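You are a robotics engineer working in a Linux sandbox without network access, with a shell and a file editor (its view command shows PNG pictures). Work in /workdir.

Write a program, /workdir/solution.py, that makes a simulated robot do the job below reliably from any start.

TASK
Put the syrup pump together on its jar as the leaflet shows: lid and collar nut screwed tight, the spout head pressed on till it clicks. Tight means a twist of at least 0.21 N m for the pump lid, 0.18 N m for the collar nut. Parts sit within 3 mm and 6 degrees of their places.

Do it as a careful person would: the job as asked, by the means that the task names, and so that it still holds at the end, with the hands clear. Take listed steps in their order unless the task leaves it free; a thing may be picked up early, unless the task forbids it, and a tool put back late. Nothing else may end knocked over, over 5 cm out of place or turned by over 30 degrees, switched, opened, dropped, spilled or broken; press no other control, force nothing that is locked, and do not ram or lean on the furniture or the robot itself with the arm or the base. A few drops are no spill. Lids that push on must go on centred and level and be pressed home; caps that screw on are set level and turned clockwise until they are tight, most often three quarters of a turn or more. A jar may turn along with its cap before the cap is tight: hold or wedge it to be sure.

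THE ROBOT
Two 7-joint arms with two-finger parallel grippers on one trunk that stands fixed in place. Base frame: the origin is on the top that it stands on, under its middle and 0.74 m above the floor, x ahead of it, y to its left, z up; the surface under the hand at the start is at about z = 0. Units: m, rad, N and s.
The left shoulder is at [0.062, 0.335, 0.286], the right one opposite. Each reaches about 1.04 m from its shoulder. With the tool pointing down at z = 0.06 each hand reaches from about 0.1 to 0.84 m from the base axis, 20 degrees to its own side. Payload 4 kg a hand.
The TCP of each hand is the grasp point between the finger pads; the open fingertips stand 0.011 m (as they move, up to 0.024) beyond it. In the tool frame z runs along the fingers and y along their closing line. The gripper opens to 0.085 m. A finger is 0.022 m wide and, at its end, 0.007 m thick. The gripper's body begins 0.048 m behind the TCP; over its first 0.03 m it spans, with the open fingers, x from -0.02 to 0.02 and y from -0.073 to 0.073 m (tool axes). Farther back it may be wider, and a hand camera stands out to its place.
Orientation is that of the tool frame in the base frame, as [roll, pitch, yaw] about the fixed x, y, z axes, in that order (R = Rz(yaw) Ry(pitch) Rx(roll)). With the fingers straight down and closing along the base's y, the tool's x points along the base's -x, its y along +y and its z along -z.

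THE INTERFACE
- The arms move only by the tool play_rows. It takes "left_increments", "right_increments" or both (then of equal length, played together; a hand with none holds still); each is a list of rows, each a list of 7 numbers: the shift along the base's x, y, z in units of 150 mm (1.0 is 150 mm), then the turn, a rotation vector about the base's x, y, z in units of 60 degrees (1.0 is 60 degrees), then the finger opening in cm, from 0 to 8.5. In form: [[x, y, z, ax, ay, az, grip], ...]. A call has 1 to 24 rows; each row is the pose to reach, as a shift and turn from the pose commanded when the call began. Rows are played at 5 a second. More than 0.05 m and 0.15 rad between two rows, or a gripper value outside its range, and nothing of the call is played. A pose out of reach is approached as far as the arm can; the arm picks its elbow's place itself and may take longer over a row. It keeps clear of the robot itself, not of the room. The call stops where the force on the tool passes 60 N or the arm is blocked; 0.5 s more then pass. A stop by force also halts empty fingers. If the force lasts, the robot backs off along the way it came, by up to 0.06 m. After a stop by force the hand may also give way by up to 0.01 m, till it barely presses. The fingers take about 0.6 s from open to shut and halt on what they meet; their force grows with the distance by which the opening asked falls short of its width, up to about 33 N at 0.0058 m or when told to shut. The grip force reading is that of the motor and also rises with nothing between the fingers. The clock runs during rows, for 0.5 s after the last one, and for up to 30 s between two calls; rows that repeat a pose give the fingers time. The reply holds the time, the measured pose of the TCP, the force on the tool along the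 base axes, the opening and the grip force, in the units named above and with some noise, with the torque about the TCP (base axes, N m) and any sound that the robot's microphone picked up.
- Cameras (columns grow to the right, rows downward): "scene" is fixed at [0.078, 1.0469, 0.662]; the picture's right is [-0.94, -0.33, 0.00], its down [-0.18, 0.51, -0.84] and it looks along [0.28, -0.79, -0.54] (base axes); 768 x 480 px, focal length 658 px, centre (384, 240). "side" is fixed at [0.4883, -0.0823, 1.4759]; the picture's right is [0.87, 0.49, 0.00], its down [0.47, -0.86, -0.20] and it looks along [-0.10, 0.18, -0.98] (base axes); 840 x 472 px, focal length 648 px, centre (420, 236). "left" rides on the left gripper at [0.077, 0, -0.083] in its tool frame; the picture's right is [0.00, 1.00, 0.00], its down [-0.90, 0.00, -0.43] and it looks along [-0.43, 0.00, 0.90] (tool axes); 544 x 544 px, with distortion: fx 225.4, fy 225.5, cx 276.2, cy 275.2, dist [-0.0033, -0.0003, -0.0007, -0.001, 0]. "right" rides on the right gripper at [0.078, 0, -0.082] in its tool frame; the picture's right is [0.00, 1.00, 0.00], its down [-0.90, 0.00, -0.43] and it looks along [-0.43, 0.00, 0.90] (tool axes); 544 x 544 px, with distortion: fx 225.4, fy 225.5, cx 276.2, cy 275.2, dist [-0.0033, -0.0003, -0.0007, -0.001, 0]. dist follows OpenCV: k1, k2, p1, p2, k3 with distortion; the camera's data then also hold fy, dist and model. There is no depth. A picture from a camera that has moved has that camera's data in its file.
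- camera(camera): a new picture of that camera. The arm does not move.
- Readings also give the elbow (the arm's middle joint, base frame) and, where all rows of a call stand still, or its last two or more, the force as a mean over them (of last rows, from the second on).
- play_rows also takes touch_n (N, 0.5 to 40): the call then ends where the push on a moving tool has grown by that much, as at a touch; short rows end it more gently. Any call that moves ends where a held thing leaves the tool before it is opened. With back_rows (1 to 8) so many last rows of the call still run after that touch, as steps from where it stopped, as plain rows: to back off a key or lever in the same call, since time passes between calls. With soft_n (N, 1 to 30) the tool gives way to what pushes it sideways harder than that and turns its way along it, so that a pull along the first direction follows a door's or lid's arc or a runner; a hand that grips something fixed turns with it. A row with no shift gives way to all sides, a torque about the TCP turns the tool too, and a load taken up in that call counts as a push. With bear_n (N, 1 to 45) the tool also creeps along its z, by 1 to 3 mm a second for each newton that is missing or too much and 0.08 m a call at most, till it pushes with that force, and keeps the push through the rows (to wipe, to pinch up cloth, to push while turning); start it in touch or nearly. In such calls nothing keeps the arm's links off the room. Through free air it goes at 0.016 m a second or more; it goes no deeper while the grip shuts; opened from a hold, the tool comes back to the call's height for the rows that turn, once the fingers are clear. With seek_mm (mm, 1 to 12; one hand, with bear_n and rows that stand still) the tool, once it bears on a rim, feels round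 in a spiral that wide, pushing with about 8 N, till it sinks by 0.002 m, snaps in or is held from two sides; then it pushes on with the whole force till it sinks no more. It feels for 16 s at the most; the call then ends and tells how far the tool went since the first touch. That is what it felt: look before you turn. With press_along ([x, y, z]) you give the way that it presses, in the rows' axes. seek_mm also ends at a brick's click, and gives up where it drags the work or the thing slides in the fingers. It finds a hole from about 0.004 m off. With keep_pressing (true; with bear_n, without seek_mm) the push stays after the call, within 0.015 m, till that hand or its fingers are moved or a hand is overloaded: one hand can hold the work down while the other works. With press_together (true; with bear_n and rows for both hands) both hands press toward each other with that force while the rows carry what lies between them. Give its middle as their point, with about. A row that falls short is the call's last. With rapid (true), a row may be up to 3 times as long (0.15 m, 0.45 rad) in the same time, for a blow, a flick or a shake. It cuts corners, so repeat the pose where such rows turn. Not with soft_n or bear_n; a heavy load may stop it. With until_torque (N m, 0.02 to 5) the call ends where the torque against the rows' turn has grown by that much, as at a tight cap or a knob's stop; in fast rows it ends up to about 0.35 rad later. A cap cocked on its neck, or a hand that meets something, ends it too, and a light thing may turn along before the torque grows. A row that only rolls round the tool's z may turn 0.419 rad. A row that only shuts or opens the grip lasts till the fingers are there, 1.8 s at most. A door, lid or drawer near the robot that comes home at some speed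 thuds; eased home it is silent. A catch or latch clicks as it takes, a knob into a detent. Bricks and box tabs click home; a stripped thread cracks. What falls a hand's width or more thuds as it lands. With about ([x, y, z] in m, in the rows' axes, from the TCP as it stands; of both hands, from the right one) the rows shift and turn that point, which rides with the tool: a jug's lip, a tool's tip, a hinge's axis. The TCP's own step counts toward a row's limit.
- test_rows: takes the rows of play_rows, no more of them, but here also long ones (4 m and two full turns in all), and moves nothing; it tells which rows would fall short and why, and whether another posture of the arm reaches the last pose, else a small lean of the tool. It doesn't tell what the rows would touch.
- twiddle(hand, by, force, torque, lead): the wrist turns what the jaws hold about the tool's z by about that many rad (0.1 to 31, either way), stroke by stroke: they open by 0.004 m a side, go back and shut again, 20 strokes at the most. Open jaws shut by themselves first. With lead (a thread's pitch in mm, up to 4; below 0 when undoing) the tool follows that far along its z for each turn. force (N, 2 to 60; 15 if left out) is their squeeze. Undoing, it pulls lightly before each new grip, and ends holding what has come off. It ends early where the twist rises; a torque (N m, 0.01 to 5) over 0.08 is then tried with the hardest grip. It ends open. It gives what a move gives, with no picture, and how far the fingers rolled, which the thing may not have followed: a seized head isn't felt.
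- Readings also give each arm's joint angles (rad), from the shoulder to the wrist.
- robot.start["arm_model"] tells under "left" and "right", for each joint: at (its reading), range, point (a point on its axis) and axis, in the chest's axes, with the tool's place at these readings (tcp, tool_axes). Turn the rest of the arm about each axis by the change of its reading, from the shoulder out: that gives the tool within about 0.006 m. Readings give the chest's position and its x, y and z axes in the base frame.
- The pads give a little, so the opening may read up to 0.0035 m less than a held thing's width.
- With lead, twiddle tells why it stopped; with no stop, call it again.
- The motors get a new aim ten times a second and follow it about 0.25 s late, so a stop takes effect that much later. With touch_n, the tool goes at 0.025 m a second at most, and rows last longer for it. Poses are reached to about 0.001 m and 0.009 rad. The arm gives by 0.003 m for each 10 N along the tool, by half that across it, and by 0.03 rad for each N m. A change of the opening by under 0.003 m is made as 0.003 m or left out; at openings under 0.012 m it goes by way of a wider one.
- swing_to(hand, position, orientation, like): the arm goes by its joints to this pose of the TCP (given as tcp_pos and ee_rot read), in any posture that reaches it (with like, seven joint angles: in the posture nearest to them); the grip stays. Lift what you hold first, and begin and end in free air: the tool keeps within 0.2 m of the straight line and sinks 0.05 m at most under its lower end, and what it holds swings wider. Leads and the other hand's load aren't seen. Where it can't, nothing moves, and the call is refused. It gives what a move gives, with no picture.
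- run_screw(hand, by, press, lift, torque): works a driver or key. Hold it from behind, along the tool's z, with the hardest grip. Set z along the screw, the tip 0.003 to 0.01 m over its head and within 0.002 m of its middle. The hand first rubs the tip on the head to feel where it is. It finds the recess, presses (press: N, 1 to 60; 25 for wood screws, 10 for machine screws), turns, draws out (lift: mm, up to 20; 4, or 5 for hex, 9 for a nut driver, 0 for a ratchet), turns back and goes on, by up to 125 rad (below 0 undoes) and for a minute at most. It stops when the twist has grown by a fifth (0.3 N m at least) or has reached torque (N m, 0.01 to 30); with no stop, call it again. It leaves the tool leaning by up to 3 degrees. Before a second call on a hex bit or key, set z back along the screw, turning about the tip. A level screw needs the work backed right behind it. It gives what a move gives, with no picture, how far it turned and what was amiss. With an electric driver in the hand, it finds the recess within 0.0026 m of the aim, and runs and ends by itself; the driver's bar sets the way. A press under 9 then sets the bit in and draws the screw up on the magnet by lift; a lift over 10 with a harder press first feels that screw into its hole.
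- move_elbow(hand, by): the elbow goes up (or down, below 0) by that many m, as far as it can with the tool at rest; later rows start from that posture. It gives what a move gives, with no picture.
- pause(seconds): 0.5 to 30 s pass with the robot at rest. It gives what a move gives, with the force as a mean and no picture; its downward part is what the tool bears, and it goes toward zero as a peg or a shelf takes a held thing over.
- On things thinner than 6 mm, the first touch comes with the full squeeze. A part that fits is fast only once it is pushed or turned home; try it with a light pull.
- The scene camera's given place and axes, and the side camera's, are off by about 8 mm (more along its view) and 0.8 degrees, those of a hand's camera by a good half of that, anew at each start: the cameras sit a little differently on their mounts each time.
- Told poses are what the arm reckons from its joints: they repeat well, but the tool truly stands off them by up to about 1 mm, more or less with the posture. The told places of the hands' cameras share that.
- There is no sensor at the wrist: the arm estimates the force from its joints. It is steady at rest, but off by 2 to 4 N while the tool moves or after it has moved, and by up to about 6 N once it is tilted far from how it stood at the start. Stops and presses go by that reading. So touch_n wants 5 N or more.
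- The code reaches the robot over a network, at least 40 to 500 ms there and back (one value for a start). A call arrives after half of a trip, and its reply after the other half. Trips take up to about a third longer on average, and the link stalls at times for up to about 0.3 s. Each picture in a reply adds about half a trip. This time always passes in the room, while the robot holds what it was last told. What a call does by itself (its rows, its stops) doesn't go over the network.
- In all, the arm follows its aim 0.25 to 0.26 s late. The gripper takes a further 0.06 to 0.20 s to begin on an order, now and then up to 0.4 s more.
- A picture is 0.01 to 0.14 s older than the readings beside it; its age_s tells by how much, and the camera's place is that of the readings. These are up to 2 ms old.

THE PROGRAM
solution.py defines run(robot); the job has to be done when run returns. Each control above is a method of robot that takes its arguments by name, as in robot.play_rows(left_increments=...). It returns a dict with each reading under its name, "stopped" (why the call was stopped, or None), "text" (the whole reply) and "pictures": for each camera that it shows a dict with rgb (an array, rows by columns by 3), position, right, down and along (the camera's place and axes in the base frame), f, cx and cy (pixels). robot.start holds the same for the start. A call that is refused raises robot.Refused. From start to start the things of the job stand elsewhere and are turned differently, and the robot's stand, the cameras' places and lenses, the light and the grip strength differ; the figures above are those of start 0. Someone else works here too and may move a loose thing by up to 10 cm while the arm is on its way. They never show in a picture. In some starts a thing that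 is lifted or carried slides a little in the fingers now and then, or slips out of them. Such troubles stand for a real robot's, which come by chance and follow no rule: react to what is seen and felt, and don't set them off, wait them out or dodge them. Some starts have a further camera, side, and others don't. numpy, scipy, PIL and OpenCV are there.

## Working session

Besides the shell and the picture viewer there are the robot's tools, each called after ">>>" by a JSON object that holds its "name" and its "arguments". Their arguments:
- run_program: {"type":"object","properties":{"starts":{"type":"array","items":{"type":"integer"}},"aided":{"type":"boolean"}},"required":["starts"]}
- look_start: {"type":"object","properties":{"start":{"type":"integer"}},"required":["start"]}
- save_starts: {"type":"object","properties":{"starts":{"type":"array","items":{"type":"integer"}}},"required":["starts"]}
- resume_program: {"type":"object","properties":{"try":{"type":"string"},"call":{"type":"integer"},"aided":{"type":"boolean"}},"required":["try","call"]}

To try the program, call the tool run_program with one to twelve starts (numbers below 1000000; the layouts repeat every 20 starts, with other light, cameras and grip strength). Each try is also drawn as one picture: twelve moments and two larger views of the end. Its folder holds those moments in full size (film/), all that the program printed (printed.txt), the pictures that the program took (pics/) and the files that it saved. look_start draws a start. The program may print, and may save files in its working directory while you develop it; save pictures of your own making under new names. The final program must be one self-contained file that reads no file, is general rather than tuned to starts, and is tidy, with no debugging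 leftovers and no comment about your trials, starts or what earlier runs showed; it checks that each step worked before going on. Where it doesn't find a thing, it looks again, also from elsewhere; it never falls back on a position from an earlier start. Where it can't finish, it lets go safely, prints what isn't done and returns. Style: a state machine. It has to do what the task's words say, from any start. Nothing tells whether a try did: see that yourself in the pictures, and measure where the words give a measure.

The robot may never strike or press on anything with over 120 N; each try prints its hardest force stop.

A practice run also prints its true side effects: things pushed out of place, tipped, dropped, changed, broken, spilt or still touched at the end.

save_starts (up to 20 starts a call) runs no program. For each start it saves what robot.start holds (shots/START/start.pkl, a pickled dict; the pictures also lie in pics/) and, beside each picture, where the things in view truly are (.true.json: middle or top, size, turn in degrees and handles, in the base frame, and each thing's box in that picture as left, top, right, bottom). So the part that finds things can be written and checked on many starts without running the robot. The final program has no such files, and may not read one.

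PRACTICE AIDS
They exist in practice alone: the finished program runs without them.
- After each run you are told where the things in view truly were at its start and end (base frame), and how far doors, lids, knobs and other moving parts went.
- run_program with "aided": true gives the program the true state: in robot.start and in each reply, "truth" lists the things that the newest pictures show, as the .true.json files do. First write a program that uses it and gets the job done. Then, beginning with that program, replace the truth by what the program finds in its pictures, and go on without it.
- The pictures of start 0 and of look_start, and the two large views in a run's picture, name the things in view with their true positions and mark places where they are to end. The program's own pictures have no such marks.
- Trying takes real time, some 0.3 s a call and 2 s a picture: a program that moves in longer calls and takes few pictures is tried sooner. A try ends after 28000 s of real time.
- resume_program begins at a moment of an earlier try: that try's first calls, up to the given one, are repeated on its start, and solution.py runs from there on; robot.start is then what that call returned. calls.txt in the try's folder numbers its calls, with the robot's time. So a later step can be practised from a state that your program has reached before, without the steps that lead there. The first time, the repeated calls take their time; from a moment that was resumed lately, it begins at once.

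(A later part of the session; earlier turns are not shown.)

```bash
cd /workdir && cat src/30_arm.py src/40_planner.py
```

```text
# ----------------------------------------------------------------------------
# The arms: kinematics, body and the calls that move them
# ----------------------------------------------------------------------------

FULL_OPENING = 0.085
ROW_STEP, ROW_TURN, ROWS_PER_CALL = 0.046, 0.14, 24
JOINT_STEP, JOINT_MARGIN = 0.15, 0.06
GIVE = 0.0003  # metres that the arm yields for each newton along the tool
NO_LOAD = np.zeros((0, 4))


def tip_depth(opening):
    """How far the fingertips stand beyond the TCP; the fingers swing on an arc."""
    return np.sqrt(0.0571 ** 2 - (opening / 2 - 0.0051) ** 2) - 0.0327


def hand_spheres(opening):
    """Rows of x, y, z and radius, in the tool frame, that cover the gripper, its cameras and the box on its back."""
    tip, half = tip_depth(opening), opening / 2
    central = [(0, 0, -0.100, 0.042), (0, 0, -0.140, 0.046), (0.085, 0, -0.093, 0.028), (0.055, 0, -0.112, 0.022),
               (0, 0, -0.062, 0.014)]
    paired = [(0.060, 0.026, -0.168, 0.028), (-0.043, 0.009, -0.096, 0.021), (-0.043, 0.009, -0.115, 0.021),
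              (0, 0.054, -0.085, 0.021), (0, 0.020, -0.073, 0.025), (0, half + 0.022, tip - 0.060, 0.018),
              *[(x, half + 0.013, tip - 0.048, 0.012) for x in (-0.005, 0.005)],
              *[(0, half + 0.0075, tip - back, 0.0075) for back in (0.014, 0.028)],
              *[(x, half + 0.0035, tip - back, 0.0035)
                for x in (-0.0075, 0.0075) for back in (0.0035, 0.013, 0.023, 0.034)],
              (0, half + 0.0035, tip - 0.0035, 0.0035)]
    return np.array(central + [(x, side * y, z, radius) for x, y, z, radius in paired for side in (1, -1)])


class Arm:
    """One arm: its model, its last readings and the pose that it was last told."""

    # Spheres along the links: from joint, to joint, share of the way, radius.
    LINKS = np.array([(1, 3, 0.4, 0.055), (1, 3, 0.6, 0.055), (1, 3, 0.8, 0.06), (1, 3, 1.0, 0.07),
                      (3, 5, 0.25, 0.055), (3, 5, 0.5, 0.05), (3, 5, 0.75, 0.05), (3, 5, 1.0, 0.06),
                      (5, 6, 0.4, 0.052), (5, 6, 0.75, 0.048)])
    HAND = np.array([(0, 0.03, -0.015, 0.036), (0, -0.03, -0.015, 0.036),
                     (0, 0.04, -0.07, 0.045), (0, -0.04, -0.07, 0.045),
                     (-0.01, 0, -0.12, 0.056), (0.08, 0, -0.095, 0.034), (0.055, 0, -0.168, 0.05)])

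    def __init__(self, name, start):
        model = start["arm_model"][name]
        chest = pose_of(start["chest position"], np.transpose(start["chest axes"]))
        self.name = name
        self.rest = np.array(model["at"])
        self.low, self.high = np.transpose(model["range"])
        self.points = transform(chest, model["point"])
        self.axes = unit(np.array(model["axis"]) @ chest[:3, :3].T)
        self.cross = np.cross(self.axes[:, None], -np.eye(3))
        self.tool = chest @ pose_of(model["tcp"], Rotation.from_matrix(np.transpose(model["tool_axes"])).as_matrix())
        self.base = self.points[0] * (1, 1, 0)
        self.read(start)
        self.aim, self.aim_readings, self.order = self.pose, 1, FULL_OPENING
        self.load = NO_LOAD

    def read(self, reply):
        axes = Rotation.from_euler("xyz", reply[self.name + "_ee_rot"]).as_matrix()
        self.pose = pose_of(reply[self.name + "_tcp_pos"], axes)
        self.joints = np.array(reply[self.name + "_joint angles"])
        self.opening = reply[self.name + "_gripper_width"]
        self.force = np.array(reply.get(self.name + "_mean force", reply[self.name + "_ft_force"]))
        self.torque = np.array(reply[self.name + "_ft_torque"])

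    def forward(self, joints):
        """For rows of joint angles: the tool poses, and each joint's point and axis."""
        count = len(joints)
        rotation, origin = np.tile(np.eye(3), (count, 1, 1)), np.zeros((count, 3))
        points, axes = np.empty((count, 7, 3)), np.empty((count, 7, 3))
        for i, cross in enumerate(self.cross):
            points[:, i], axes[:, i] = rotation @ self.points[i] + origin, rotation @ self.axes[i]
            angle = (joints[:, i] - self.rest[i])[:, None, None]
            rotation = rotation @ (np.eye(3) + np.sin(angle) * cross + (1 - np.cos(angle)) * (cross @ cross))
            origin = points[:, i] - rotation @ self.points[i]
        poses = np.tile(np.eye(4), (count, 1, 1))
        poses[:, :3, :3], poses[:, :3, 3] = rotation @ self.tool[:3, :3], rotation @ self.tool[:3, 3] + origin
        return poses, points, axes

    def solve(self, joints, goals, rounds=8):
        """Go to the goals by the least joint motion, as the arm does; gives joints and whether they got there."""
        for _ in range(rounds):
            poses, points, axes = self.forward(joints)
            error = np.hstack(gap(poses, goals))
            jacobian = np.concatenate([np.cross(axes, poses[:, None, :3, 3] - points), axes], axis=2)
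            normal = np.swapaxes(jacobian, 1, 2) @ jacobian + 2e-5 * np.eye(6)
            step = (jacobian @ np.linalg.solve(normal, error[..., None]))[..., 0]
            joints = joints + step / np.maximum(1, np.abs(step).max(axis=1, keepdims=True) / 0.3)
        return joints, (np.abs(error).max(axis=1) < 0.003) & (self.slack(joints) > JOINT_MARGIN)

    def slack(self, joints):
        """How far each posture is from a joint's end or from a stretched elbow."""
        return np.minimum(np.minimum(joints - self.low, self.high - joints).min(axis=-1), joints[..., 3] - 0.2)

    def postures(self, goals, swivels=(0.0,)):
        """Elbow-up postures for each goal, by swivel and wrist flip: (goals, kinds, 7), and which are good."""
        straight, points, axes = (item[0] for item in self.forward(np.zeros((1, 7))))
        sense = np.sign(axes[:, 2])
        upper, fore, hand = np.diff([points[1, 2], points[3, 2], points[5, 2], straight[2, 3]])
        shape = (len(goals), 2 * len(swivels))
        goals = np.repeat(goals, shape[1], axis=0)
        swivel = np.tile(np.repeat(swivels, 2), shape[0])
        flip = np.tile([1, -1], len(goals) // 2)

        wrist = goals[:, :3, 3] - hand * goals[:, :3, 2] - self.base - UP * points[1, 2]
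        bend = np.arccos(np.clip((length(wrist) ** 2 - upper ** 2 - fore ** 2) / (2 * upper * fore), -0.9, 0.99))
        radius = length(wrist[:, :2])
        aside = np.arcsin(np.clip(fore * np.sin(bend) * np.sin(swivel) / radius, -0.95, 0.95))
        joints = np.zeros((len(goals), 7))
        joints[:, 0] = sense[0] * wrap(np.arctan2(wrist[:, 1], wrist[:, 0]) - aside)
        joints[:, 1] = (np.arctan2(radius * np.cos(aside), wrist[:, 2])
                        - np.arctan2(fore * np.sin(bend) * np.cos(swivel), upper + fore * np.cos(bend)))
        joints[:, 2], joints[:, 3] = sense[2] * swivel, bend

        poses, _, axes = self.forward(joints)
        basis = np.stack([np.cross(axes[:, 5], poses[:, :3, 2]), axes[:, 5], poses[:, :3, 2]], axis=2)
        rest = np.swapaxes(basis, 1, 2) @ goals[:, :3, :3] @ np.swapaxes(poses[:, :3, :3], 1, 2) @ basis
        joints[:, 4] = sense[4] * np.arctan2(flip * rest[:, 1, 2], flip * rest[:, 0, 2])
        joints[:, 5] = flip * np.arccos(np.clip(rest[:, 2, 2], -1, 1))
        joints[:, 6] = sense[6] * np.arctan2(flip * rest[:, 2, 1], -flip * rest[:, 2, 0])
        joints, good = self.solve(joints, goals)
        return joints.reshape(*shape, 7), good.reshape(shape)

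    def link_spheres(self, points):
        first, second = self.LINKS[:, 0].astype(int), self.LINKS[:, 1].astype(int)
        return points[:, first] + self.LINKS[:, 2:3] * (points[:, second] - points[:, first]), self.LINKS[:, 3]

    def outline(self, joints):
        """Centres, for each posture, and radii of a few spheres that cover the arm; the last seven are the hand."""
        poses, points, _ = self.forward(joints)
        centres, radii = self.link_spheres(points)
        shoulder = np.stack([points[:, 1], 0.8 * points[:, 1] + 0.2 * points[:, 3]], axis=1)
        return (np.concatenate([shoulder, centres, transform_all(poses, self.HAND[:, :3])], axis=1),
                np.r_[0.072, 0.058, radii, self.HAND[:, 3]])


class Rig:
    """The robot's controls, in terms of poses."""

    def __init__(self, robot):
        self.robot = robot
        self.arms = [Arm(name, robot.start) for name in ("left", "right")]

    def other(self, arm):
        return self.arms[arm is self.arms[0]]

    def call(self, control, **arguments):
        try:
            reply = getattr(self.robot, control)(**arguments)
        except self.robot.Refused as refusal:
            raise Setback(f"{control} was refused: {refusal}") from refusal
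        if "left_tcp_pos" in reply:
            for arm in self.arms:
                arm.read(reply)
        return reply

    def special(self, control, arm, **arguments):
        """Use a control that steers the hand by itself."""
        reply = self.call(control, hand=arm.name, **arguments)
        arm.aim, arm.aim_readings = arm.pose, 0
        return reply

    def play(self, arm, path, **options):
        """Play rows of poses; tells whether all were played, and gives the last reply."""
        for first in range(0, len(path), ROWS_PER_CALL):
            chunk = np.asarray(path[first:first + ROWS_PER_CALL])
            offset, rotation = gap(arm.aim, chunk)
            rows = np.column_stack([offset / 0.15, rotation / (60 * DEGREE), np.full(len(chunk), 100 * arm.order)])
            reply = self.call("play_rows", **{arm.name + "_increments": rows.tolist()}, **options)
            whole = not reply["stopped"] and not any(words in reply["text"] for words in ("out of reach", "would meet"))
            self.track_aim(arm, chunk[-1], whole, options)
            if not whole:
                break
        return whole, reply

    @staticmethod
    def track_aim(arm, told, whole, options):
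        """Rows count from the commanded pose: follow it, and learn it better from the readings after free moves."""
        offset, rotation = gap(arm.aim, told)
        if not whole and "touch_n" in options:
            share = gap(arm.aim, arm.pose)[0] @ offset / (offset @ offset + 1e-12)
            arm.aim, arm.aim_readings = moved(arm.aim, share * offset, share * rotation), 0
        elif not whole:
            arm.aim, arm.aim_readings = arm.pose, 0
        elif "bear_n" in options:
            arm.aim, arm.aim_readings = moved(told, UP * (arm.pose[2, 3] - told[2, 3] - GIVE * options["bear_n"])), 0
        elif (length(offset) > 0.004 or length(rotation) > 0.1) and length(arm.force) < 7:
            arm.aim_readings += 1
            arm.aim = moved(told, *np.divide(gap(told, arm.pose), arm.aim_readings))
        else:
            arm.aim = told

    def glide(self, arm, *goals, step=ROW_STEP, **options):
        """Move in straight lines through the goals."""
        path = []
        for start, goal in zip([arm.aim, *goals], goals):
            offset, rotation = gap(start, goal)
            path.extend(between(start, goal, 1 + int(max(length(offset) / step, length(rotation) / ROW_TURN))))
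        return self.play(arm, path, **options)

    @staticmethod
    def insist(outcome):
        """Raise a setback unless the move went all the way."""
        whole, reply = outcome
        if not whole:
            raise Setback("a move ended early: " + (reply["stopped"] or "out of reach"))

    def stay(self, arm, rows=1, **options):
        return self.play(arm, [arm.aim] * rows, **options)[1]

    def set_fingers(self, arm, opening):
        arm.order = float(np.clip(opening, 0, FULL_OPENING))
        self.stay(arm, 2)

    def picture(self, arm):
        self.stay(arm)
        return self.call("camera", camera=arm.name)["pictures"][arm.name]


# ----------------------------------------------------------------------------
# Planning: postures and ways that keep clear of everything known
# ----------------------------------------------------------------------------

SWIVELS = (0.0, 0.6, -0.6, 1.1, -1.1)
TRAVEL_MARGIN, CARRY_HEIGHT, CLIMB = 0.025, 0.06, 1.5
RISES = np.arange(18) * 0.015
EXITS = np.vstack([np.outer((0, 0.05, 0.1, 0.16, 0.22, 0.3, 0.4), UP),
                   *[0.11 * heading(np.arange(6) * np.pi / 3) + UP * rise for rise in (0.02, 0.14, 0.28)]])


class NoWay(Setback):
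    """No clear way was found; nothing has moved."""


def rows_needed(offset, rotation):
    return np.maximum(length(offset) / ROW_STEP, length(rotation) / ROW_TURN)


def as_rows(start, path, postures):
    """Thin a finely sampled path out to rows that the robot allows, slow enough to keep the elbow where foreseen."""
    offset, rotation = gap(np.concatenate([start[None], path[:-1]]), path)
    swiftest = np.abs(np.diff(postures, axis=0)).max(axis=1)
    effort = np.cumsum(np.maximum(rows_needed(offset, rotation), swiftest / JOINT_STEP))
    count = int(effort[-1]) + 1
    rows = []
    for mark in np.arange(1, count + 1) * effort[-1] / count:
        i = min(np.searchsorted(effort, mark), len(path) - 1)
        before, spent = (path[i - 1], effort[i - 1]) if i else (start, 0.0)
        share = (mark - spent) / max(effort[i] - spent, 1e-9)
        rows.append(moved(before, share * offset[i], share * rotation[i]))
    return rows


def spaces_between(centres, radii, others, other_radii):
    """For a stack of sets of spheres: how far each sphere is from the nearest of the other spheres."""
    return (length(centres[:, :, None] - others[:, None]) - radii[:, None] - other_radii).min(axis=2)


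class Planner:
    """Chooses postures and ways, and has the rig follow them."""

    def __init__(self, rig, world):
        self.rig, self.world = rig, world

    def hand_room(self, poses, opening, load=NO_LOAD, **among):
        """For each tool pose the distance of each sphere of hand and load from the things in the room."""
        spheres = np.vstack([hand_spheres(opening), load])
        return self.world.distance(transform_all(poses, spheres[:, :3]), **among) - spheres[:, 3]

    def hand_clearance(self, poses, opening, load=NO_LOAD, **among):
        return self.hand_room(poses, opening, load, **among).min(axis=1)

    def arm_clearance(self, arm, joints, alone=False):
        """Least distance of the links from the room, and of links and hand from the robot, for each posture.

        With alone, the other arm is taken to be away but for its shoulder.
        """
        centres, radii = arm.outline(joints)
        other = self.rig.other(arm)
        others, other_radii = other.outline(other.joints[None])
        count = 1 if alone else len(other_radii)
        from_room = self.world.distance(centres[:, 2:-7]) - radii[2:-7]
        from_itself = spaces_between(centres[:, 9:], radii[9:], centres[:, :4], radii[:4])
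        from_other = spaces_between(centres[:, 2:], radii[2:], others[:, :count], other_radii[:count])
        return np.hstack([from_room, from_itself, from_other]).min(axis=1)

    def strain(self, arm, joints, alone=False):
        """How awkward each posture is; infinite where it would touch something."""
        room = self.arm_clearance(arm, joints, alone)
        elbow = arm.forward(joints)[1][:, 3, 2]
        cost = (2 * np.maximum(0, 0.45 - arm.slack(joints)) + 15 * np.maximum(0, 0.06 - room)
                + 3 * np.maximum(0, 0.35 - np.abs(joints[:, 5])) + 0.3 * (joints[:, 5] < 0)
                + 2 * np.maximum(0, 0.55 - elbow) + 0.1 * np.abs(joints[:, 2]))
        return np.where(room > (0.022 if alone else 0.012), cost, np.inf)

    def ease(self, arm, *stations):
        """For stacks of poses passed in turn: the strain of the best posture for each, with the other arm away."""
        joints, good = arm.postures(stations[0], SWIVELS[:3])
        kinds, wound = good.shape[1], np.maximum(0, np.abs(joints[:, 0, 6]) - 2.2)
        cost = np.full(good.size, np.inf)
        index = np.flatnonzero(good)
        joints, worst = joints.reshape(-1, 7)[index], np.zeros(len(index))
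        for station in stations if len(index) else ():
            joints, good = arm.solve(joints, station[index // kinds], 5)
            worst = np.maximum(worst, np.where(good, self.strain(arm, joints, alone=True), np.inf))
        cost[index] = worst
        trespass = np.maximum(0, 0.42 - length((stations[-1][:, :3, 3] - self.rig.other(arm).base)[:, :2]))
        return cost.reshape(-1, kinds).min(axis=1) + 8 * trespass + wound

    def follow(self, arm, joints, paths):
        """Predict the postures along equally long paths: (paths, poses, 7), and which paths can be followed."""
        track, good = [], np.ones(len(paths), bool)
        for i in range(paths.shape[1]):
            before = joints
            joints, reached = arm.solve(joints, paths[:, i], 3)
            good &= reached | (arm.slack(joints) > arm.slack(before) - 0.002) & (i < 8)
            good &= np.abs(joints - before).max(axis=1) < 0.6
            track.append(joints)
        return np.stack(track, axis=1), good

    def clear_test(self, arm, goal):
        """A test for poses on the way to the goal.

        The hand, with its load or with its fingers on their way, keeps a margin; near the ends what room it has there.
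        """
        narrow, wide = sorted((arm.opening, arm.order or arm.opening))
        load, ends = hand_spheres(narrow) if wide - narrow > 0.005 else arm.load, np.array([arm.aim, goal])
        enough = np.repeat([0.01, 0.018 if len(arm.load) else 0.01], [len(hand_spheres(wide)), len(load)])
        at_ends = np.minimum(self.hand_room(ends, wide, load), enough) - 0.002

        def clear(stack):
            poses = stack.reshape(-1, 4, 4)
            away = np.maximum(0, length(poses[:, None, :3, 3] - ends[:, :3, 3]) - 0.04)
            needed = np.minimum(TRAVEL_MARGIN, (at_ends + 0.15 * away[..., None]).min(axis=1))
            return (self.hand_room(poses, wide, load) >= needed).all(axis=1).reshape(stack.shape[:-2])
        return clear

    def low_ways(self, arm, goal):
        """Short ways of 40 poses that rise only where they must, so that a load is never higher than need be."""
        clear, spheres = self.clear_test(arm, goal), np.vstack([hand_spheres(arm.opening), arm.load])
        offset, rotation = gap(arm.aim, goal)
        share, ways = np.linspace(0, 1, 30), []
        for bow in (0, 0.3, -0.3, 0.6, -0.6) if length(offset[:2]) > 0.05 else ():
            shifts = np.outer(share, offset) + np.outer(bow * np.sin(np.pi * share), np.cross(UP, offset))
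            for extra in (0, -2 * np.pi * np.sign(rotation[2])):
                poses = np.array([moved(moved(arm.aim, along, done * rotation), 0, done * extra * UP)
                                  for along, done in zip(shifts, share)])
                lowest = (transform_all(poses, spheres[:, :3])[..., 2] - spheres[:, 3]).min(axis=1)
                poses[:, 2, 3] += CARRY_HEIGHT - lowest
                blocked = ~clear(np.array([shift(z=rise) for rise in RISES])[:, None] @ poses)
                heights = poses[:, 2, 3] + np.max(blocked * (RISES[:, None] + RISES[1]), axis=0)
                heights[[0, -1]] = np.maximum(heights[[0, -1]], (arm.aim[2, 3], goal[2, 3]))
                poses[:, 2, 3] = np.max(heights - CLIMB * length(poses[:, None, :2, 3] - poses[:, :2, 3]), axis=1)
                path = np.concatenate([between(arm.aim, poses[0], 6), poses[1:], between(poses[-1], goal, 5)])
                if clear(path).all():
                    ways.append((path[1:, 2, 3] @ rows_needed(*gap(path[:-1], path[1:])), path))
        return [(path[None], None) for _, path in sorted(ways, key=score_of)]

    @staticmethod
    def exits(arm, pose, postures, clear):
        """Clear straight lines from a pose into free air: their poses, the postures at their ends, and their cost."""
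        lines = np.array([between(pose, shift(*offset) @ pose, 5) for offset in EXITS])
        free = clear(lines).all(axis=1)
        for line_, offset in zip(lines[free], EXITS[free]):
            joints, good = arm.solve(postures, np.tile(line_[-1], (len(postures), 1, 1)))
            if good.any() or not offset.any():
                yield line_, joints[good] if good.any() else joints, length(offset) + 3 * length(offset[:2])

    def ways(self, arm, goal, headroom):
        """Clear ways out, across and in to the goal: 40 poses and 30 postures across for each.

        Short ones that keep the headroom over the pump come first, since someone may have moved it.
        """
        ends, good = arm.postures(goal[None], SWIVELS)
        direct, reached = arm.solve(arm.joints[None], goal[None], 15)
        ends = np.vstack([ends[good], direct[reached]])
        if not len(ends):
            return
        clear = self.clear_test(arm, goal)
        floor = 0 if headroom is None else self.world.pump().height + headroom
        spheres = np.vstack([hand_spheres(arm.opening), arm.load])
        outs, ins = list(self.exits(arm, arm.aim, arm.joints[None], clear)), list(self.exits(arm, goal, ends, clear))

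        def cost(pair):
            lowest = [(transform(line_[-1], spheres[:, :3])[:, 2] - spheres[:, 3]).min() for line_, _, _ in pair]
            return sum(item[2] for item in pair) + 5 * np.maximum(0, floor - np.array(lowest)).sum()

        for (out, begin, _), (in_, over, _) in sorted(((a, b) for a in outs for b in ins), key=cost):
            across = begin + np.linspace(0, 1, 31)[1:, None] * (over - begin)[:, None]
            poses = arm.forward(across.reshape(-1, 7))[0].reshape(-1, 30, 4, 4)
            poses[:, -1] = in_[-1]
            good = clear(poses[:, 2::5]).all(axis=1)
            if good.any():
                good[good] = clear(poses[good]).all(axis=1)
            if good.any():
                yield np.array([[*out, *middle, *in_[-2::-1], goal] for middle in poses[good]]), across[good]

    def best_way(self, arm, goal, then, swinging, bearable=np.inf):
        """The poses of a way that the arm can follow and go on from, and its postures; or None."""
        onward = [pose for start, end in zip([goal, *then], then) for pose in between(start, end, 3)]
        allowed = min(0.012, self.arm_clearance(arm, arm.joints[None])[0] - 0.002)
        headroom = 0.08 if swinging else 0.015 if length(gap(arm.aim, goal)[0][:2]) > 0.1 else None
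        low = self.low_ways(arm, goal) if len(arm.load) and not swinging else []
        for paths, across in chain(low, islice(self.ways(arm, goal, headroom), 16)):
            paths = np.array([[*path, *onward] for path in paths])
            if swinging:
                track, good = self.follow(arm, across[:, -1], paths[:, 35:])
                track = np.concatenate([across, track], axis=1)
            else:
                track, good = self.follow(arm, np.tile(arm.joints, (len(paths), 1)), paths)
            strain = self.strain(arm, track[:, -1])
            good &= strain < bearable
            for i in np.argsort(strain + 0.1 * np.abs(np.diff(track, axis=1)).max(axis=2).sum(axis=1)):
                if good[i] and self.arm_clearance(arm, track[i]).min() > allowed:
                    return paths[i, :40], across[i] if swinging else np.vstack([arm.joints, track[i, :40]])
        return None

    def raise_elbow(self, arm):
        """Least-motion moves let the elbow drift sideways; bring it back up where that is clear, and tell if so."""
        joints, good = arm.postures(arm.pose[None])
        best = min(joints[good], key=lambda item: np.abs(item - arm.joints)[4:].max(), default=arm.joints)
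        rise = np.diff(arm.forward(np.array([arm.joints, best]))[1][:, 3, 2])[0]
        on_the_way = arm.joints + np.linspace(0.2, 1, 5)[:, None] * (best - arm.joints)
        if rise < 0.03 or np.abs(best - arm.joints).max() > 1.8 or self.arm_clearance(arm, on_the_way).min() < 0.03:
            return False
        self.rig.special("move_elbow", arm, by=float(rise - 0.004))
        return True

    def travel(self, arm, goal, then=()):
        """Take the hand to the goal through free air, in a posture that can go on to further poses."""
        postures, good = arm.postures(np.array([goal, *then][-1:]), SWIVELS)
        bearable = 1.0 + self.strain(arm, postures[good]).min(initial=np.inf)
        way = self.best_way(arm, goal, then, False, bearable)
        if way is None and self.raise_elbow(arm):
            way = self.best_way(arm, goal, then, False, bearable)
        swing = None if way else self.best_way(arm, goal, then, True, bearable)
        if swing:
            self.swing(arm, *swing)
            return
        way = way or self.best_way(arm, goal, then, False)
        if way is None:
            raise NoWay(f"no clear way for the {arm.name} hand")
        self.rig.insist(self.rig.play(arm, as_rows(arm.aim, *way)))

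    def swing(self, arm, path, postures):
        """Follow a way, and change the arm's posture while going across."""
        self.rig.insist(self.rig.glide(arm, path[4]))
        reply = self.rig.special("swing_to", arm, position=path[34, :3, 3].tolist(), like=postures[-1].tolist(),
                                 orientation=Rotation.from_matrix(path[34, :3, :3]).as_euler("xyz").tolist())
        self.rig.insist((not reply["stopped"], reply))
        self.rig.insist(self.rig.glide(arm, path[-1]))

    def park(self, arm, busy_at=()):
        """Hold the hand high by its own shoulder, out of the way of the other hand going to these poses."""
        places = np.array([pointing_down(arm.base + heading(angle) * radius + UP * 0.45, angle + np.pi)
                           for radius in (0.25, 0.34) for angle in np.arange(-8, 9) * np.pi / 12])
        joints, good = (item[:, 0] for item in arm.postures(places))
        way = length(places[:, :3, 3] - arm.aim[:3, 3])
        cost = np.where(good, self.strain(arm, joints, alone=True), np.inf) + 0.5 * way + 0.3 * (way > 0.01)
        cost[self.hand_clearance(places, FULL_OPENING) < TRAVEL_MARGIN] = np.inf
        busy = self.rig.other(arm)
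        postures = [busy.joints]
        if len(busy_at):
            reaching, good = busy.postures(np.array(busy_at))
            postures += [*reaching[good], (reaching[good][:1].sum(axis=0) + busy.joints) / (1 + good.any())]
        centres, radii = busy.outline(np.array(postures))
        spaces = spaces_between(*arm.outline(joints), centres.reshape(1, -1, 3), np.tile(radii, len(postures)))
        cost += 5 * np.maximum(0, 0.16 - spaces).sum(axis=1)
        self.try_in_turn([(arm, places[i]) for i in np.argsort(cost)[:4] if np.isfinite(cost[i])])

    def visit(self, arms, poses, costs=0.0, tidy=True):
        """Take one of the hands to one of the poses, whichever is easiest; gives that arm."""
        costs = np.where(self.hand_clearance(poses, FULL_OPENING) > 0.02, costs, np.inf)
        options = []
        for arm in arms:
            offset, rotation = gap(np.tile(arm.aim, (len(poses), 1, 1)), poses)
            total = costs + self.ease(arm, poses) + 2 * length(offset) + 0.2 * length(rotation)
            options += [(total[i], arm, poses[i]) for i in np.flatnonzero(np.isfinite(total))]
        return self.try_in_turn([option[1:] for option in sorted(options, key=lambda option: option[0])[:4]], tidy)

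    def try_in_turn(self, options, tidy=False, then=()):
        """Travel to the first (arm, pose) to which there is a way; tidy parks the other arm first."""
        for arm, pose in options:
            try:
                if tidy:
                    self.park(self.rig.other(arm), [pose])
                if length(np.array(gap(arm.aim, pose))).max() > 0.02 or len(then):
                    self.travel(arm, pose, then)
                return arm
            except NoWay:
                continue
        raise NoWay("none of the wanted poses can be reached")
```

```bash
cd /workdir && cat src/50_vision.py src/60_finding.py
```

```text
# ----------------------------------------------------------------------------
# Vision: pictures of the hand cameras, and fitting the shapes' edges to them
# ----------------------------------------------------------------------------

SAMPLE_PIXELS, NEAR = 2.5, 0.01

# Each colour as ranges of blue against red, of green and of lightness, all counted from the wood of the top.
COLOURS = {"grey": [(0.1, 0.8), (-0.23, 0.14), (-9, 9)], "white": [(0.1, 0.8), (-0.23, 0.14), (-0.35, 9)],
           "black": [(-0.2, 0.8), (-0.23, 0.14), (-9, -0.3)], "blue": [(0.65, 9), (-0.4, 0.1), (-9, 9)],
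           "green": [(0.2, 1.2), (0.17, 9), (-9, 9)], "yellow": [(-9, -0.1), (0.08, 9), (-9, 9)],
           "red": [(-9, -0.1), (-9, -0.17), (-9, 9)], "wood": [(-0.35, 0.28), (-0.2, 0.2), (-9, 9)]}

# Straight edges on one side of the open gripper, in the tool frame (mm); they show where the camera sits.
GRIPPER_EDGES = np.array([
    [(-11.15, 42.83, 4.72), (-11.11, 42.78, -24.91)], [(6.44, 41.85, 8.24), (-4.94, 42.76, 10.28)],
    [(10.73, 47.81, 7.09), (10.69, 42.67, 6.99)], [(7.03, 56.0, -8.29), (7.12, 56.0, -21.68)],
    [(16.9, 29.47, -50.05), (16.95, 20.81, -60.17)], [(17.2, 37.85, -58.52), (17.28, 28.26, -69.77)],
    [(9.99, 14.89, -49.3), (10.13, 8.21, -49.37)], [(9.98, 6.66, -49.63), (10.05, 0.97, -51.19)],
    [(12.64, 73.04, -44.02), (12.74, 71.23, -57.38)], [(-12.07, 61.77, -44.81), (-12.01, 59.25, -63.78)],
    [(6.89, 66.18, -33.71), (6.99, 61.11, -31.96)]])


def gripper_hulls(opening):
    """Convex bodies, in the tool frame, that cover the gripper as its own camera sees it."""
    half, tip = 500 * opening, 1000 * tip_depth(opening)
    pad = [(11, y, z) for y in (half, half + 7) for z in (tip - 3, tip - 38)] + [(7, half, tip), (7, half + 7, tip)]
    finger = [(7, y, z) for y in (half + 3, half + 14) for z in (tip - 6, tip - 50)]
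    links = [(17, half + 1, tip - 43), (17, half + 9, tip - 39), (13, half + 27, tip - 45), (13, half + 32, tip - 50),
             (13, 72, -90), (17, 6.5, -77), (-17, 6.5, -77)]
    palm = [(10, 0, -49), (10, 17, -49), (18, 22, -60), (30, 30, -85), (30, 0, -85)]
    return [np.vstack([body, np.multiply(body, (-1, 1, 1))]) * (1, side, 1) / 1000
            for body in (pad, finger, links, palm) for side in (1, -1)]


def camera_pose(picture):
    axes = np.column_stack([picture[axis] for axis in ("right", "down", "along")])
    return pose_of(picture["position"], Rotation.from_matrix(axes).as_matrix())


class View:
    """A picture with its camera's pose and lens. free tells for each pixel how far off the robot gets in the way."""

    def __init__(self, picture, pose):
        self.pose, self.eye = pose, pose[:3, 3]
        self.focal = np.array([picture["f"], picture.get("fy", picture["f"])])
        self.centre = np.array([picture["cx"], picture["cy"]])
        self.distortion = picture.get("dist", [0] * 5)
        self.tones = cv2.GaussianBlur(np.asarray(picture["rgb"], np.float32), (0, 0), 0.6)
        self.free = np.pad(np.full(np.subtract(self.tones.shape[:2], 6), np.inf, np.float32), 3)
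        self.wood, self.maps = np.zeros(3), {}

    def shades(self):
        """For each pixel how blue against red, how green and how light it is."""
        return np.log(self.tones + 8) @ np.array([(-1, -0.5, 1 / 3), (0, 1, 1 / 3), (1, -0.5, 1 / 3)], np.float32)

    def tint(self, colour):
        """For each pixel how far it has that colour, from 0 to 1."""
        if colour not in self.maps:
            low, high = np.transpose(COLOURS[colour])
            shades = self.shades() - self.wood
            within = np.clip(np.minimum(shades - low, high - shades) / (0.18, 0.1, 0.35), 0, 1)
            self.maps[colour] = within.prod(axis=2).astype(np.float32)
        return self.maps[colour]

    def grain(self, blur):
        """For each pixel the way that edges run there, as a vector of twice their angle; faint ones keep it short."""
        if blur not in self.maps:
            across, down = (cv2.Scharr(self.tones, cv2.CV_32F, *order, scale=1 / 32) for order in ((1, 0), (0, 1)))
            tensor = np.stack([across ** 2 - down ** 2, 2 * across * down, across ** 2 + down ** 2], axis=2).sum(axis=3)
            tensor = cv2.GaussianBlur(tensor, (0, 0), blur)
            self.maps[blur] = (tensor[..., :2] / (tensor[..., 2:] + 80 / blur)).astype(np.float16)
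        return self.maps[blur]

    def block(self, free, hulls):
        """Shorten the free distances where the convex bodies show; what is behind the camera is cut off them."""
        layer = np.full_like(free, np.inf)
        for distance, hull in sorted(((length(hull - self.eye).min(), hull) for hull in hulls), key=score_of)[::-1]:
            depth = (hull - self.eye) @ self.pose[:3, 2] - NEAR
            front = depth > 0
            if front.any():
                share = depth[front, None] / (depth[front, None] - depth[~front])
                cuts = hull[front, None] + share[..., None] * (hull[~front] - hull[front, None])
                pixels = self.project(np.vstack([hull[front], cuts.reshape(-1, 3)]))
                corners = cv2.convexHull(np.clip(pixels, -3e4, 3e4).round().astype(np.int32))
                cv2.fillConvexPoly(layer, corners, float(distance))
                cv2.polylines(layer, [corners], True, float(distance), 2)
        return np.minimum(free, layer, out=free)

    def project(self, points):
        local = (points - self.eye) @ self.pose[:3, :3]
        x, y = np.moveaxis(local[..., :2] / np.maximum(local[..., 2:], 0.003), -1, 0)
        k1, k2, p1, p2, k3 = self.distortion
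        r2 = x * x + y * y
        near = r2 < 5
        swell = 1 + near * (r2 * (k1 + r2 * (k2 + r2 * k3)) + 2 * p1 * y + 2 * p2 * x)
        return np.stack([x * swell + near * p2 * r2, y * swell + near * p1 * r2], axis=-1) * self.focal + self.centre

    def edges(self, shapes, pose, screens=()):
        """The shapes' edge points in sight: in the room, in the picture, and their normals in the picture."""
        eye = transform(inverse(pose), self.eye)
        spacing = SAMPLE_PIXELS * length(eye - shapes[0].skin.mean(axis=0)) / self.focal[0]
        points, tangents = joined([shape.edges(eye, spacing) for shape in shapes])
        for shape in shapes:
            seen = ~shape.hides(points, eye)
            points, tangents = points[seen], tangents[seen]
        points, tangents = transform(pose, points), tangents @ pose[:3, :3].T
        pixels = self.project(points)
        along = unit(self.project(points + 1e-4 * tangents) - pixels)
        seen = self.sees(points, screens)
        return points[seen], pixels[seen], along[seen, ::-1] * (1, -1)

    def sees(self, points, screens=()):
        """Which points are in the picture and hidden neither by the robot nor by the screens: (thing, pose) pairs."""
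        rays, distances = unit(points - self.eye), length(points - self.eye)
        seen = (look_up(self.free, self.project(points)) > distances) & (rays @ self.pose[:3, 2] * distances > NEAR)
        for thing, pose in screens:
            passing = length(np.cross(rays, transform(pose, thing.centre) - self.eye))
            near = np.flatnonzero(seen & (passing < thing.reach))
            for shape in thing.shapes if len(near) else ():
                seen[near] &= ~shape.hides(transform(inverse(pose), points[near]), transform(inverse(pose), self.eye))
        return seen

    def nearest_edges(self, pixels, normals, reach):
        """How far along each normal the picture has its likeliest edge, and how much that edge counts."""
        offsets = np.arange(-2 * reach - 2, 2 * reach + 3) / 2
        across = np.array([-1, 0, 1])[:, None, None] * normals[:, ::-1] * (1, -1)
        spots = ((pixels + across)[:, :, None] + offsets[:, None] * normals[:, None]).astype(np.float32)
        strips = cv2.remap(self.tones, spots.reshape(-1, len(offsets), 2), None, cv2.INTER_CUBIC)
        strips = strips.reshape(3, len(pixels), -1, 3)
        profile = strips.mean(axis=0)
        slope = length(profile[:, 2:] - profile[:, :-2])
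        askew = length(strips[2] - strips[0])[:, 2:-2] / 2
        before, here, after = slope[:, :-2], slope[:, 1:-1], slope[:, 2:]
        worth = (here >= before) * (here > after) * here ** 2 / (here ** 2 + (2 * askew) ** 2 + 10 ** 2)
        best = np.arange(len(pixels)), np.argmax(worth * np.sqrt(here) * np.exp(-(offsets[2:-2] / reach) ** 2), axis=1)
        peak = (after - before)[best] / np.maximum(2 * here - before - after, 1e-6)[best] / 4
        return offsets[2:-2][best[1]] + np.clip(peak, -0.25, 0.25), worth[best]

    def sensitivity(self, points, normals):
        """Pixels that edge points move along their normals for each metre along the base axes."""
        moves = self.project(points + 1e-5 * np.eye(3)[:, None]) - self.project(points)
        return np.sum(moves * normals, axis=2).T / 1e-5


def look_up(image, pixels):
    columns, rows = np.moveaxis(np.clip(np.rint(pixels), 0, np.subtract(image.shape[1::-1], 1)).astype(int), -1, 0)
    return image[rows, columns]


def freedom(shifts=(), turns=()):
    """The ways in which a fit may change a pose, each as long as it is likely: rows of shift and rotation vector."""
    return np.array([[*item, 0, 0, 0] for item in shifts] + [[0, 0, 0, *item] for item in turns])


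def fit(shapes, pose, views, ways, pivot=None, screens=(), reaches=(4, 3, 2, 2)):
    """Move the shapes till their edges lie on the pictures'; gives the pose and the share of edges that match."""
    pivot = transform(pose, shapes[0].skin.mean(axis=0)) if pivot is None else pivot
    amounts, now, match = np.zeros(len(ways)), pose, 0.0
    for reach in reaches:
        pieces = []
        for view in views:
            points, pixels, normals = view.edges(shapes, now, screens)
            if len(points):
                pull = view.sensitivity(points, normals)
                slopes = np.hstack([pull, np.cross(points - pivot, pull)]) @ ways.T
                pieces.append((slopes, *view.nearest_edges(pixels, normals, reach)))
        if not pieces:
            return pose, 0.0
        slopes, offsets, worth = joined(pieces)
        step = np.zeros(len(ways))
        for tolerance in reach * np.array([0.6, 0.4, 0.3, 0.25, 0.25]):
            weights = worth / (1 + ((offsets - slopes @ step) / tolerance) ** 2) ** 2
            weighed = slopes.T * weights
            step = np.linalg.solve(weighed @ slopes + np.eye(len(ways)), weighed @ offsets - amounts)
        amounts += step
        offset, rotation = np.split(amounts @ ways, 2)
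        now = pose_of(pivot + offset) @ turn(*rotation) @ pose_of(-pivot) @ pose
        match = np.sum(worth * np.exp(-((offsets - slopes @ step) / 0.8) ** 2)) / (len(worth) + 10)
    return now, match


def find_mount(pictures, told):
    """Where the camera truly sits on the tool, from pictures of the open gripper; and how well they match."""
    views = [View(picture, told) for picture in pictures]
    shapes = [Lines(np.vstack([GRIPPER_EDGES, GRIPPER_EDGES * (1, -1, 1)]))]
    ways, pivot = freedom(0.005 * np.eye(3), 0.008 * np.eye(3)), told[:3, 3]
    guesses = [fit(shapes, pose_of(0.007 * np.subtract(offset, 1)), views[:2], ways, pivot, reaches=(20, 14, 9, 5, 3))
               for offset in np.ndindex(3, 3, 3)]
    pose, match = fit(shapes, max(guesses, key=lambda item: item[1])[0], views, ways, pivot, reaches=(3, 2, 2))
    return inverse(pose) @ told, match


# ----------------------------------------------------------------------------
# Finding things: where their colour shows in all views, which pose explains the edges there
# ----------------------------------------------------------------------------

CELL = 0.003
TOP_SIZE = np.array([1.25, 0.88])
LEVEL = np.eye(3)[:2]
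HUNCH, LIKELY, SURE = 0.4, 0.6, 0.88


def top_grid(corners, cell):
    """Points on the top between two corners."""
    x, y = np.meshgrid(*[np.arange(low, high, cell) for low, high in np.transpose(corners)], indexing="ij")
    return np.stack([x, y, np.zeros_like(x)], axis=-1)


def wood_shade(views):
    """The usual shade of the top in these views."""
    spots = top_grid([(0.03, -0.36), (0.63, 0.42)], 0.018).reshape(-1, 3)
    samples = np.vstack([look_up(view.shades(), view.project(spots[view.sees(spots)])) for view in views])
    return np.median(samples[samples[:, 0] < np.percentile(samples[:, 0], 30) + 0.12], axis=0)


def top_corners(views):
    """Two opposite corners of the top: where a rectangle of its size, either way round, covers the most wood."""
    grid = top_grid([(-0.4, -1.1), (1.4, 1.1)], 0.005)
    spots = grid.reshape(-1, 3)
    seen = np.array([view.sees(spots) / length(spots - view.eye) ** 2 for view in views])
    wood = np.array([look_up(view.tint("wood"), view.project(spots)) for view in views])
    vote = (seen * (wood - 0.4)).sum(axis=0).reshape(grid.shape[:2])
    options = []
    for size in (TOP_SIZE, TOP_SIZE[::-1]):
        cover = ndimage.uniform_filter(vote, np.rint(size / 0.005).astype(int), mode="constant")
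        middle = grid[np.unravel_index(np.argmax(cover), cover.shape)][:2]
        options.append((cover.max(), np.array([middle - size / 2, middle + size / 2])))
    return max(options, key=score_of)[1]


def likeness(thing, pose, views, screens=(), step=0.0, count=0):
    """How well edges and colour bear the thing out (about 1 where it is), and its pose, at the best level shift."""
    offsets = (np.array(list(np.ndindex(2 * count + 1, 2 * count + 1))) - count) * step @ LEVEL
    centre, total, weight = transform(pose, thing.centre), np.zeros(len(offsets)), 200 if thing is LEAFLET else 10
    for view in views:
        points, pixels, normals = view.edges(thing.shapes, pose, screens)
        skin = transform(pose, thing.skin)
        skin = view.project(skin[view.sees(skin, screens)])
        if len(points) < 6:
            continue
        moves = (view.project(centre + offsets) - view.project(centre))[:, None]
        blur = 2.0 ** np.clip(np.rint(np.log2(0.4 * step * view.focal[0] / length(centre - view.eye) + 0.5)), -0.5, 3)
        twice = np.column_stack([normals[:, 0] ** 2 - normals[:, 1] ** 2, 2 * normals[:, 0] * normals[:, 1]])
        sparse = slice(None, None, 1 + len(points) // 150)
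        score = np.sum(look_up(view.grain(blur), pixels[sparse] + moves) * twice[sparse], axis=2).mean(axis=1)
        if len(skin):
            rim = cv2.convexHull(view.project(transform(pose, thing.body)).astype(np.float32))[:, 0]
            rim = np.vstack([rim + share * (np.roll(rim, 1, axis=0) - rim) for share in (0, 0.33, 0.67)])
            halo = rim + 0.1 * (rim - rim.mean(axis=0)) + 2 * unit(rim - rim.mean(axis=0))
            inside, outside = (look_up(view.tint(thing.colour), spots + moves).mean(axis=1) for spots in (skin, halo))
            score = (score + inside - 0.7 * outside) / 2
        total += len(points) * score
        weight += len(points)
    return total.max() / weight / thing.clarity, pose_of(offsets[np.argmax(total)]) @ pose


def likely_spots(thing, views, world):
    """The places, best first, where a patch of the thing's colour and size shows from all sides."""
    grid = top_grid(world.top + [[0.015], [-0.015]], CELL)
    if RACK in world.poses and thing not in (JAR, LEAFLET):
        grid[(np.abs(transform(inverse(world.poses[RACK]), grid))[..., :2] < (0.11, 0.035)).all(axis=2), 2] = 0.008
    covers = [(other, pose) for other, pose in world.others(thing) if other is not RACK]
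    if LID in world.stacked and thing is not JAR:
        grid[length(grid[..., :2] - world.poses[LID][:2, 3]) < LID.size, 2] = world.poses[LID][2, 3] + 0.0133
    level = grid + UP * {JAR.name: 0.11, LEAFLET.name: 0.06}.get(thing.name, min(thing.height / 2, 0.014))
    shown, seen = np.zeros(grid.shape[:2]), np.zeros(grid.shape[:2])
    for view in views:
        pixels = view.project(level).astype(np.float32)
        open_ = view.block(view.free.copy(), [transform(pose, hull) for other, pose in covers for hull in other.hulls])
        in_sight = np.isinf(np.where(grid[..., 2] > 0.05, look_up(view.free, pixels), look_up(open_, pixels)))
        weight = in_sight / length(level - view.eye) ** 2
        shown += weight * cv2.remap(view.tint(thing.colour), pixels, None, cv2.INTER_LINEAR)
        seen += weight
    share = shown / (seen + 2)
    near, wide = (ndimage.uniform_filter(share, 1 + 2 * int(factor * thing.size / CELL), mode="nearest")
                  for factor in (0.7, 2.2))
    merit = near - 0.8 * wide
    if LEAFLET in world.poses and thing is not LEAFLET:
        merit[(np.abs(transform(inverse(world.poses[LEAFLET]), grid))[..., :2] < (0.21, 0.096)).all(axis=2)] = 0
    while merit.max() > 0.04:
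        peak = np.unravel_index(np.argmax(merit), merit.shape)
        labels = ndimage.label((merit > 0.5 * merit[peak]) & (length(grid - grid[peak]) < 5 * thing.size))[0]
        patch = labels == labels[peak]
        yield np.r_[grid[patch].mean(axis=0)[:2], grid[peak][2]]
        merit[ndimage.distance_transform_edt(~patch) * CELL < 0.7 * thing.size] = 0


def nearest(views, point, screens=()):
    """The five views nearest to the point; those that show it come first."""
    return sorted(views, key=lambda view: length(view.eye - point) + (not view.sees(point[None], screens)[0]))[:5]


def settle(thing, pose, views, screens, sway):
    """Fit a thing that may be off by about sway: as it would rest and, unless it stands flat, also free to lean.

    Gives the score, which is about 1 where the thing is, and the pose.
    """
    levelled, reach, finds = thing.levelled(pose), int(np.clip(sway / 0.004, 3, 10)), []
    floor = thing.lowest(pose) * (thing.lowest(pose) > 0.004)
    for loose in (False, True) if abs(pose[2, 2]) < 0.999 else (False,):
        guess = pose if loose else shift(z=floor - thing.lowest(levelled)) @ levelled
        rise, lean = (0.003, 0.08) if loose else (0.0003, 0.0003)
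        ways = freedom([*sway * LEVEL, rise * UP], [*lean * LEVEL, 0.15 * UP])
        found, match = fit(thing.shapes, guess, views, ways, None, screens, (reach, reach, 3, 2, 2))
        doubt = loose * (0.04 + 18 * max(0, -thing.lowest(found)))
        finds.append((0.7 * (likeness(thing, found, views, screens)[0] + match) - doubt, found))
    return max(finds, key=score_of)


def examine(thing, spot, views, screens):
    """The scores and poses of the ways in which the thing may lie near a spot, where most of it is in sight."""
    views = nearest(views, spot + UP * min(thing.height / 2, 0.1), screens)
    step, trials = max(0.0015, thing.size / 5), []
    for rest in thing.rests + thing.leans:
        spread = np.sqrt(np.mean(length(transform(rest, thing.cloud - thing.centre)[:, :2]) ** 2))
        count = 1 if thing.round and abs(rest[2, 2]) > 0.999 else int(np.clip(np.pi * spread / step, 8, 40))
        attitudes = [turn(z=2 * np.pi * i / count) @ rest for i in range(count)]
        sweep = [likeness(thing, thing.resting(attitude, spot), views[:3], (), step, 6) for attitude in attitudes]
        trials += sorted(sweep, key=score_of, reverse=True)[:3]
    best = max(trials, key=score_of)[0]
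    finds = [settle(thing, pose, views, screens, 3 * step) for score, pose in trials if score > 0.7 * best]
    return [(score, pose) for score, pose in finds
            if max(view.sees(transform(pose, thing.cloud), screens).mean() for view in views) > 0.45 * (thing in STEPS)]


def windings(thing):
    """The turns about its own axis in which to try a thing; which way the spring's coils begin is not kept."""
    return np.arange(4 if thing is SPRING else 1) * np.pi / 2


def refind(thing, pose, views, screens, span=0.008):
    """The score and pose of a thing that should be within about span of the given pose."""
    views = nearest(views, transform(pose, thing.centre))
    guesses = [likeness(thing, pose @ turn(z=angle), views, screens, span / 8, 8)[1] for angle in windings(thing)]
    score, found = max((settle(thing, guess, views, screens, span / 2) for guess in [pose, *guesses]), key=score_of)
    return score, found @ turn(z=yaw_of(inverse(found) @ pose) if thing is SPRING else 0)


def fit_held(part, view, inside):
    """Where the part sits in the tool's frame: as expected, unless the view shows that it slid or tipped."""
    x, y, z = view.tool[:3, :3].T
    expected, pivot = view.tool @ inside, transform(view.tool, (0, 0, 0.012))

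    def attempt(drop, tip, looseness):
        ways = freedom([0.0007 * x, 0.0003 * y, 0.0007 * z, 0.003 * looseness * UP],
                       [0.003 * x, 0.04 * looseness * y, 0.003 * z, 0.03 * expected[:3, 2]])
        guess = pose_of(pivot - UP * drop) @ turn(*tip * y) @ pose_of(-pivot) @ expected
        pose, match = fit(part.shapes, guess, [view], ways, pivot, (), (5, 4, 3, 2, 2))
        rise, tipped = (transform(pose @ inverse(expected), pivot) - pivot)[2], lean_of(inverse(expected) @ pose)
        doubt = 0.07 * (looseness == 1) + max(50 * rise, -5 * rise) + min(0.2, 2.2 * tipped)
        return match + 0.5 * likeness(part, pose, [view])[0] - doubt, pose

    slid = [attempt(drop, tip, 1) for drop in (0, 0.003, 0.006, 0.009, 0.013, 0.017)
            for tip in (0, 0.12, -0.12, 0.3, -0.3, 0.5, -0.5)]
    return inverse(view.tool) @ max([attempt(0, 0, 0.15), *slid], key=score_of)[1]


def bore_contrast(view, jar):
    """How much lighter the middle of the barrel's floor is than its rim, seen straight down the bore.

    The floor is dark; the ball lights up its middle, and the spring then its rim too.
    """
    offsets = 0.0007 * (np.array(list(np.ndindex(5, 5))) - 2) @ LEVEL
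    rings = [transform(jar, offsets[:, None] + circle(*ring, 24)[0]) for ring in ((0.0053, 0.091), (0.0092, 0.088))]
    middle, rim = np.median(look_up(view.shades()[..., 2], view.project(np.array(rings))), axis=2)
    return (middle - rim)[np.argmin(rim)]


def label_bearing(views, jar):
    """The direction that the jar's dark label faces, or None as long as no end of it has been seen well."""
    out, votes = heading(np.arange(360) * DEGREE), np.zeros(360)
    for view in views:
        facing, light = np.sum(unit((view.eye - jar[:3, 3] - out * JAR.size)[:, :2]) * out[:, :2], axis=1), []
        for height in (0.027, 0.040, 0.079, 0.092):
            points = jar[:3, 3] + out * JAR.size + UP * height
            pixels = view.project(points)[None].astype(np.float32)
            seen = view.sees(points, [(LID, jar @ shift(z=LID.seat))]) & (facing > 0.3)
            light.append(np.where(seen, cv2.remap(view.shades()[..., 2], pixels, None, cv2.INTER_LINEAR)[0], np.nan))
        darker = np.fmax(*np.clip([light[0] - light[1], light[3] - light[2]], 0, 0.7))
        votes += np.nan_to_num(darker / 0.35 - 1) * facing
    cover = ndimage.uniform_filter1d(votes, 103, mode="wrap") * 103
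    best = np.argmax(cover)
    distinct = cover[best] - max(cover[best - 8], cover[(best + 8) % 360])
    return best * DEGREE if cover[best] > 8 and distinct > 3 else None
```

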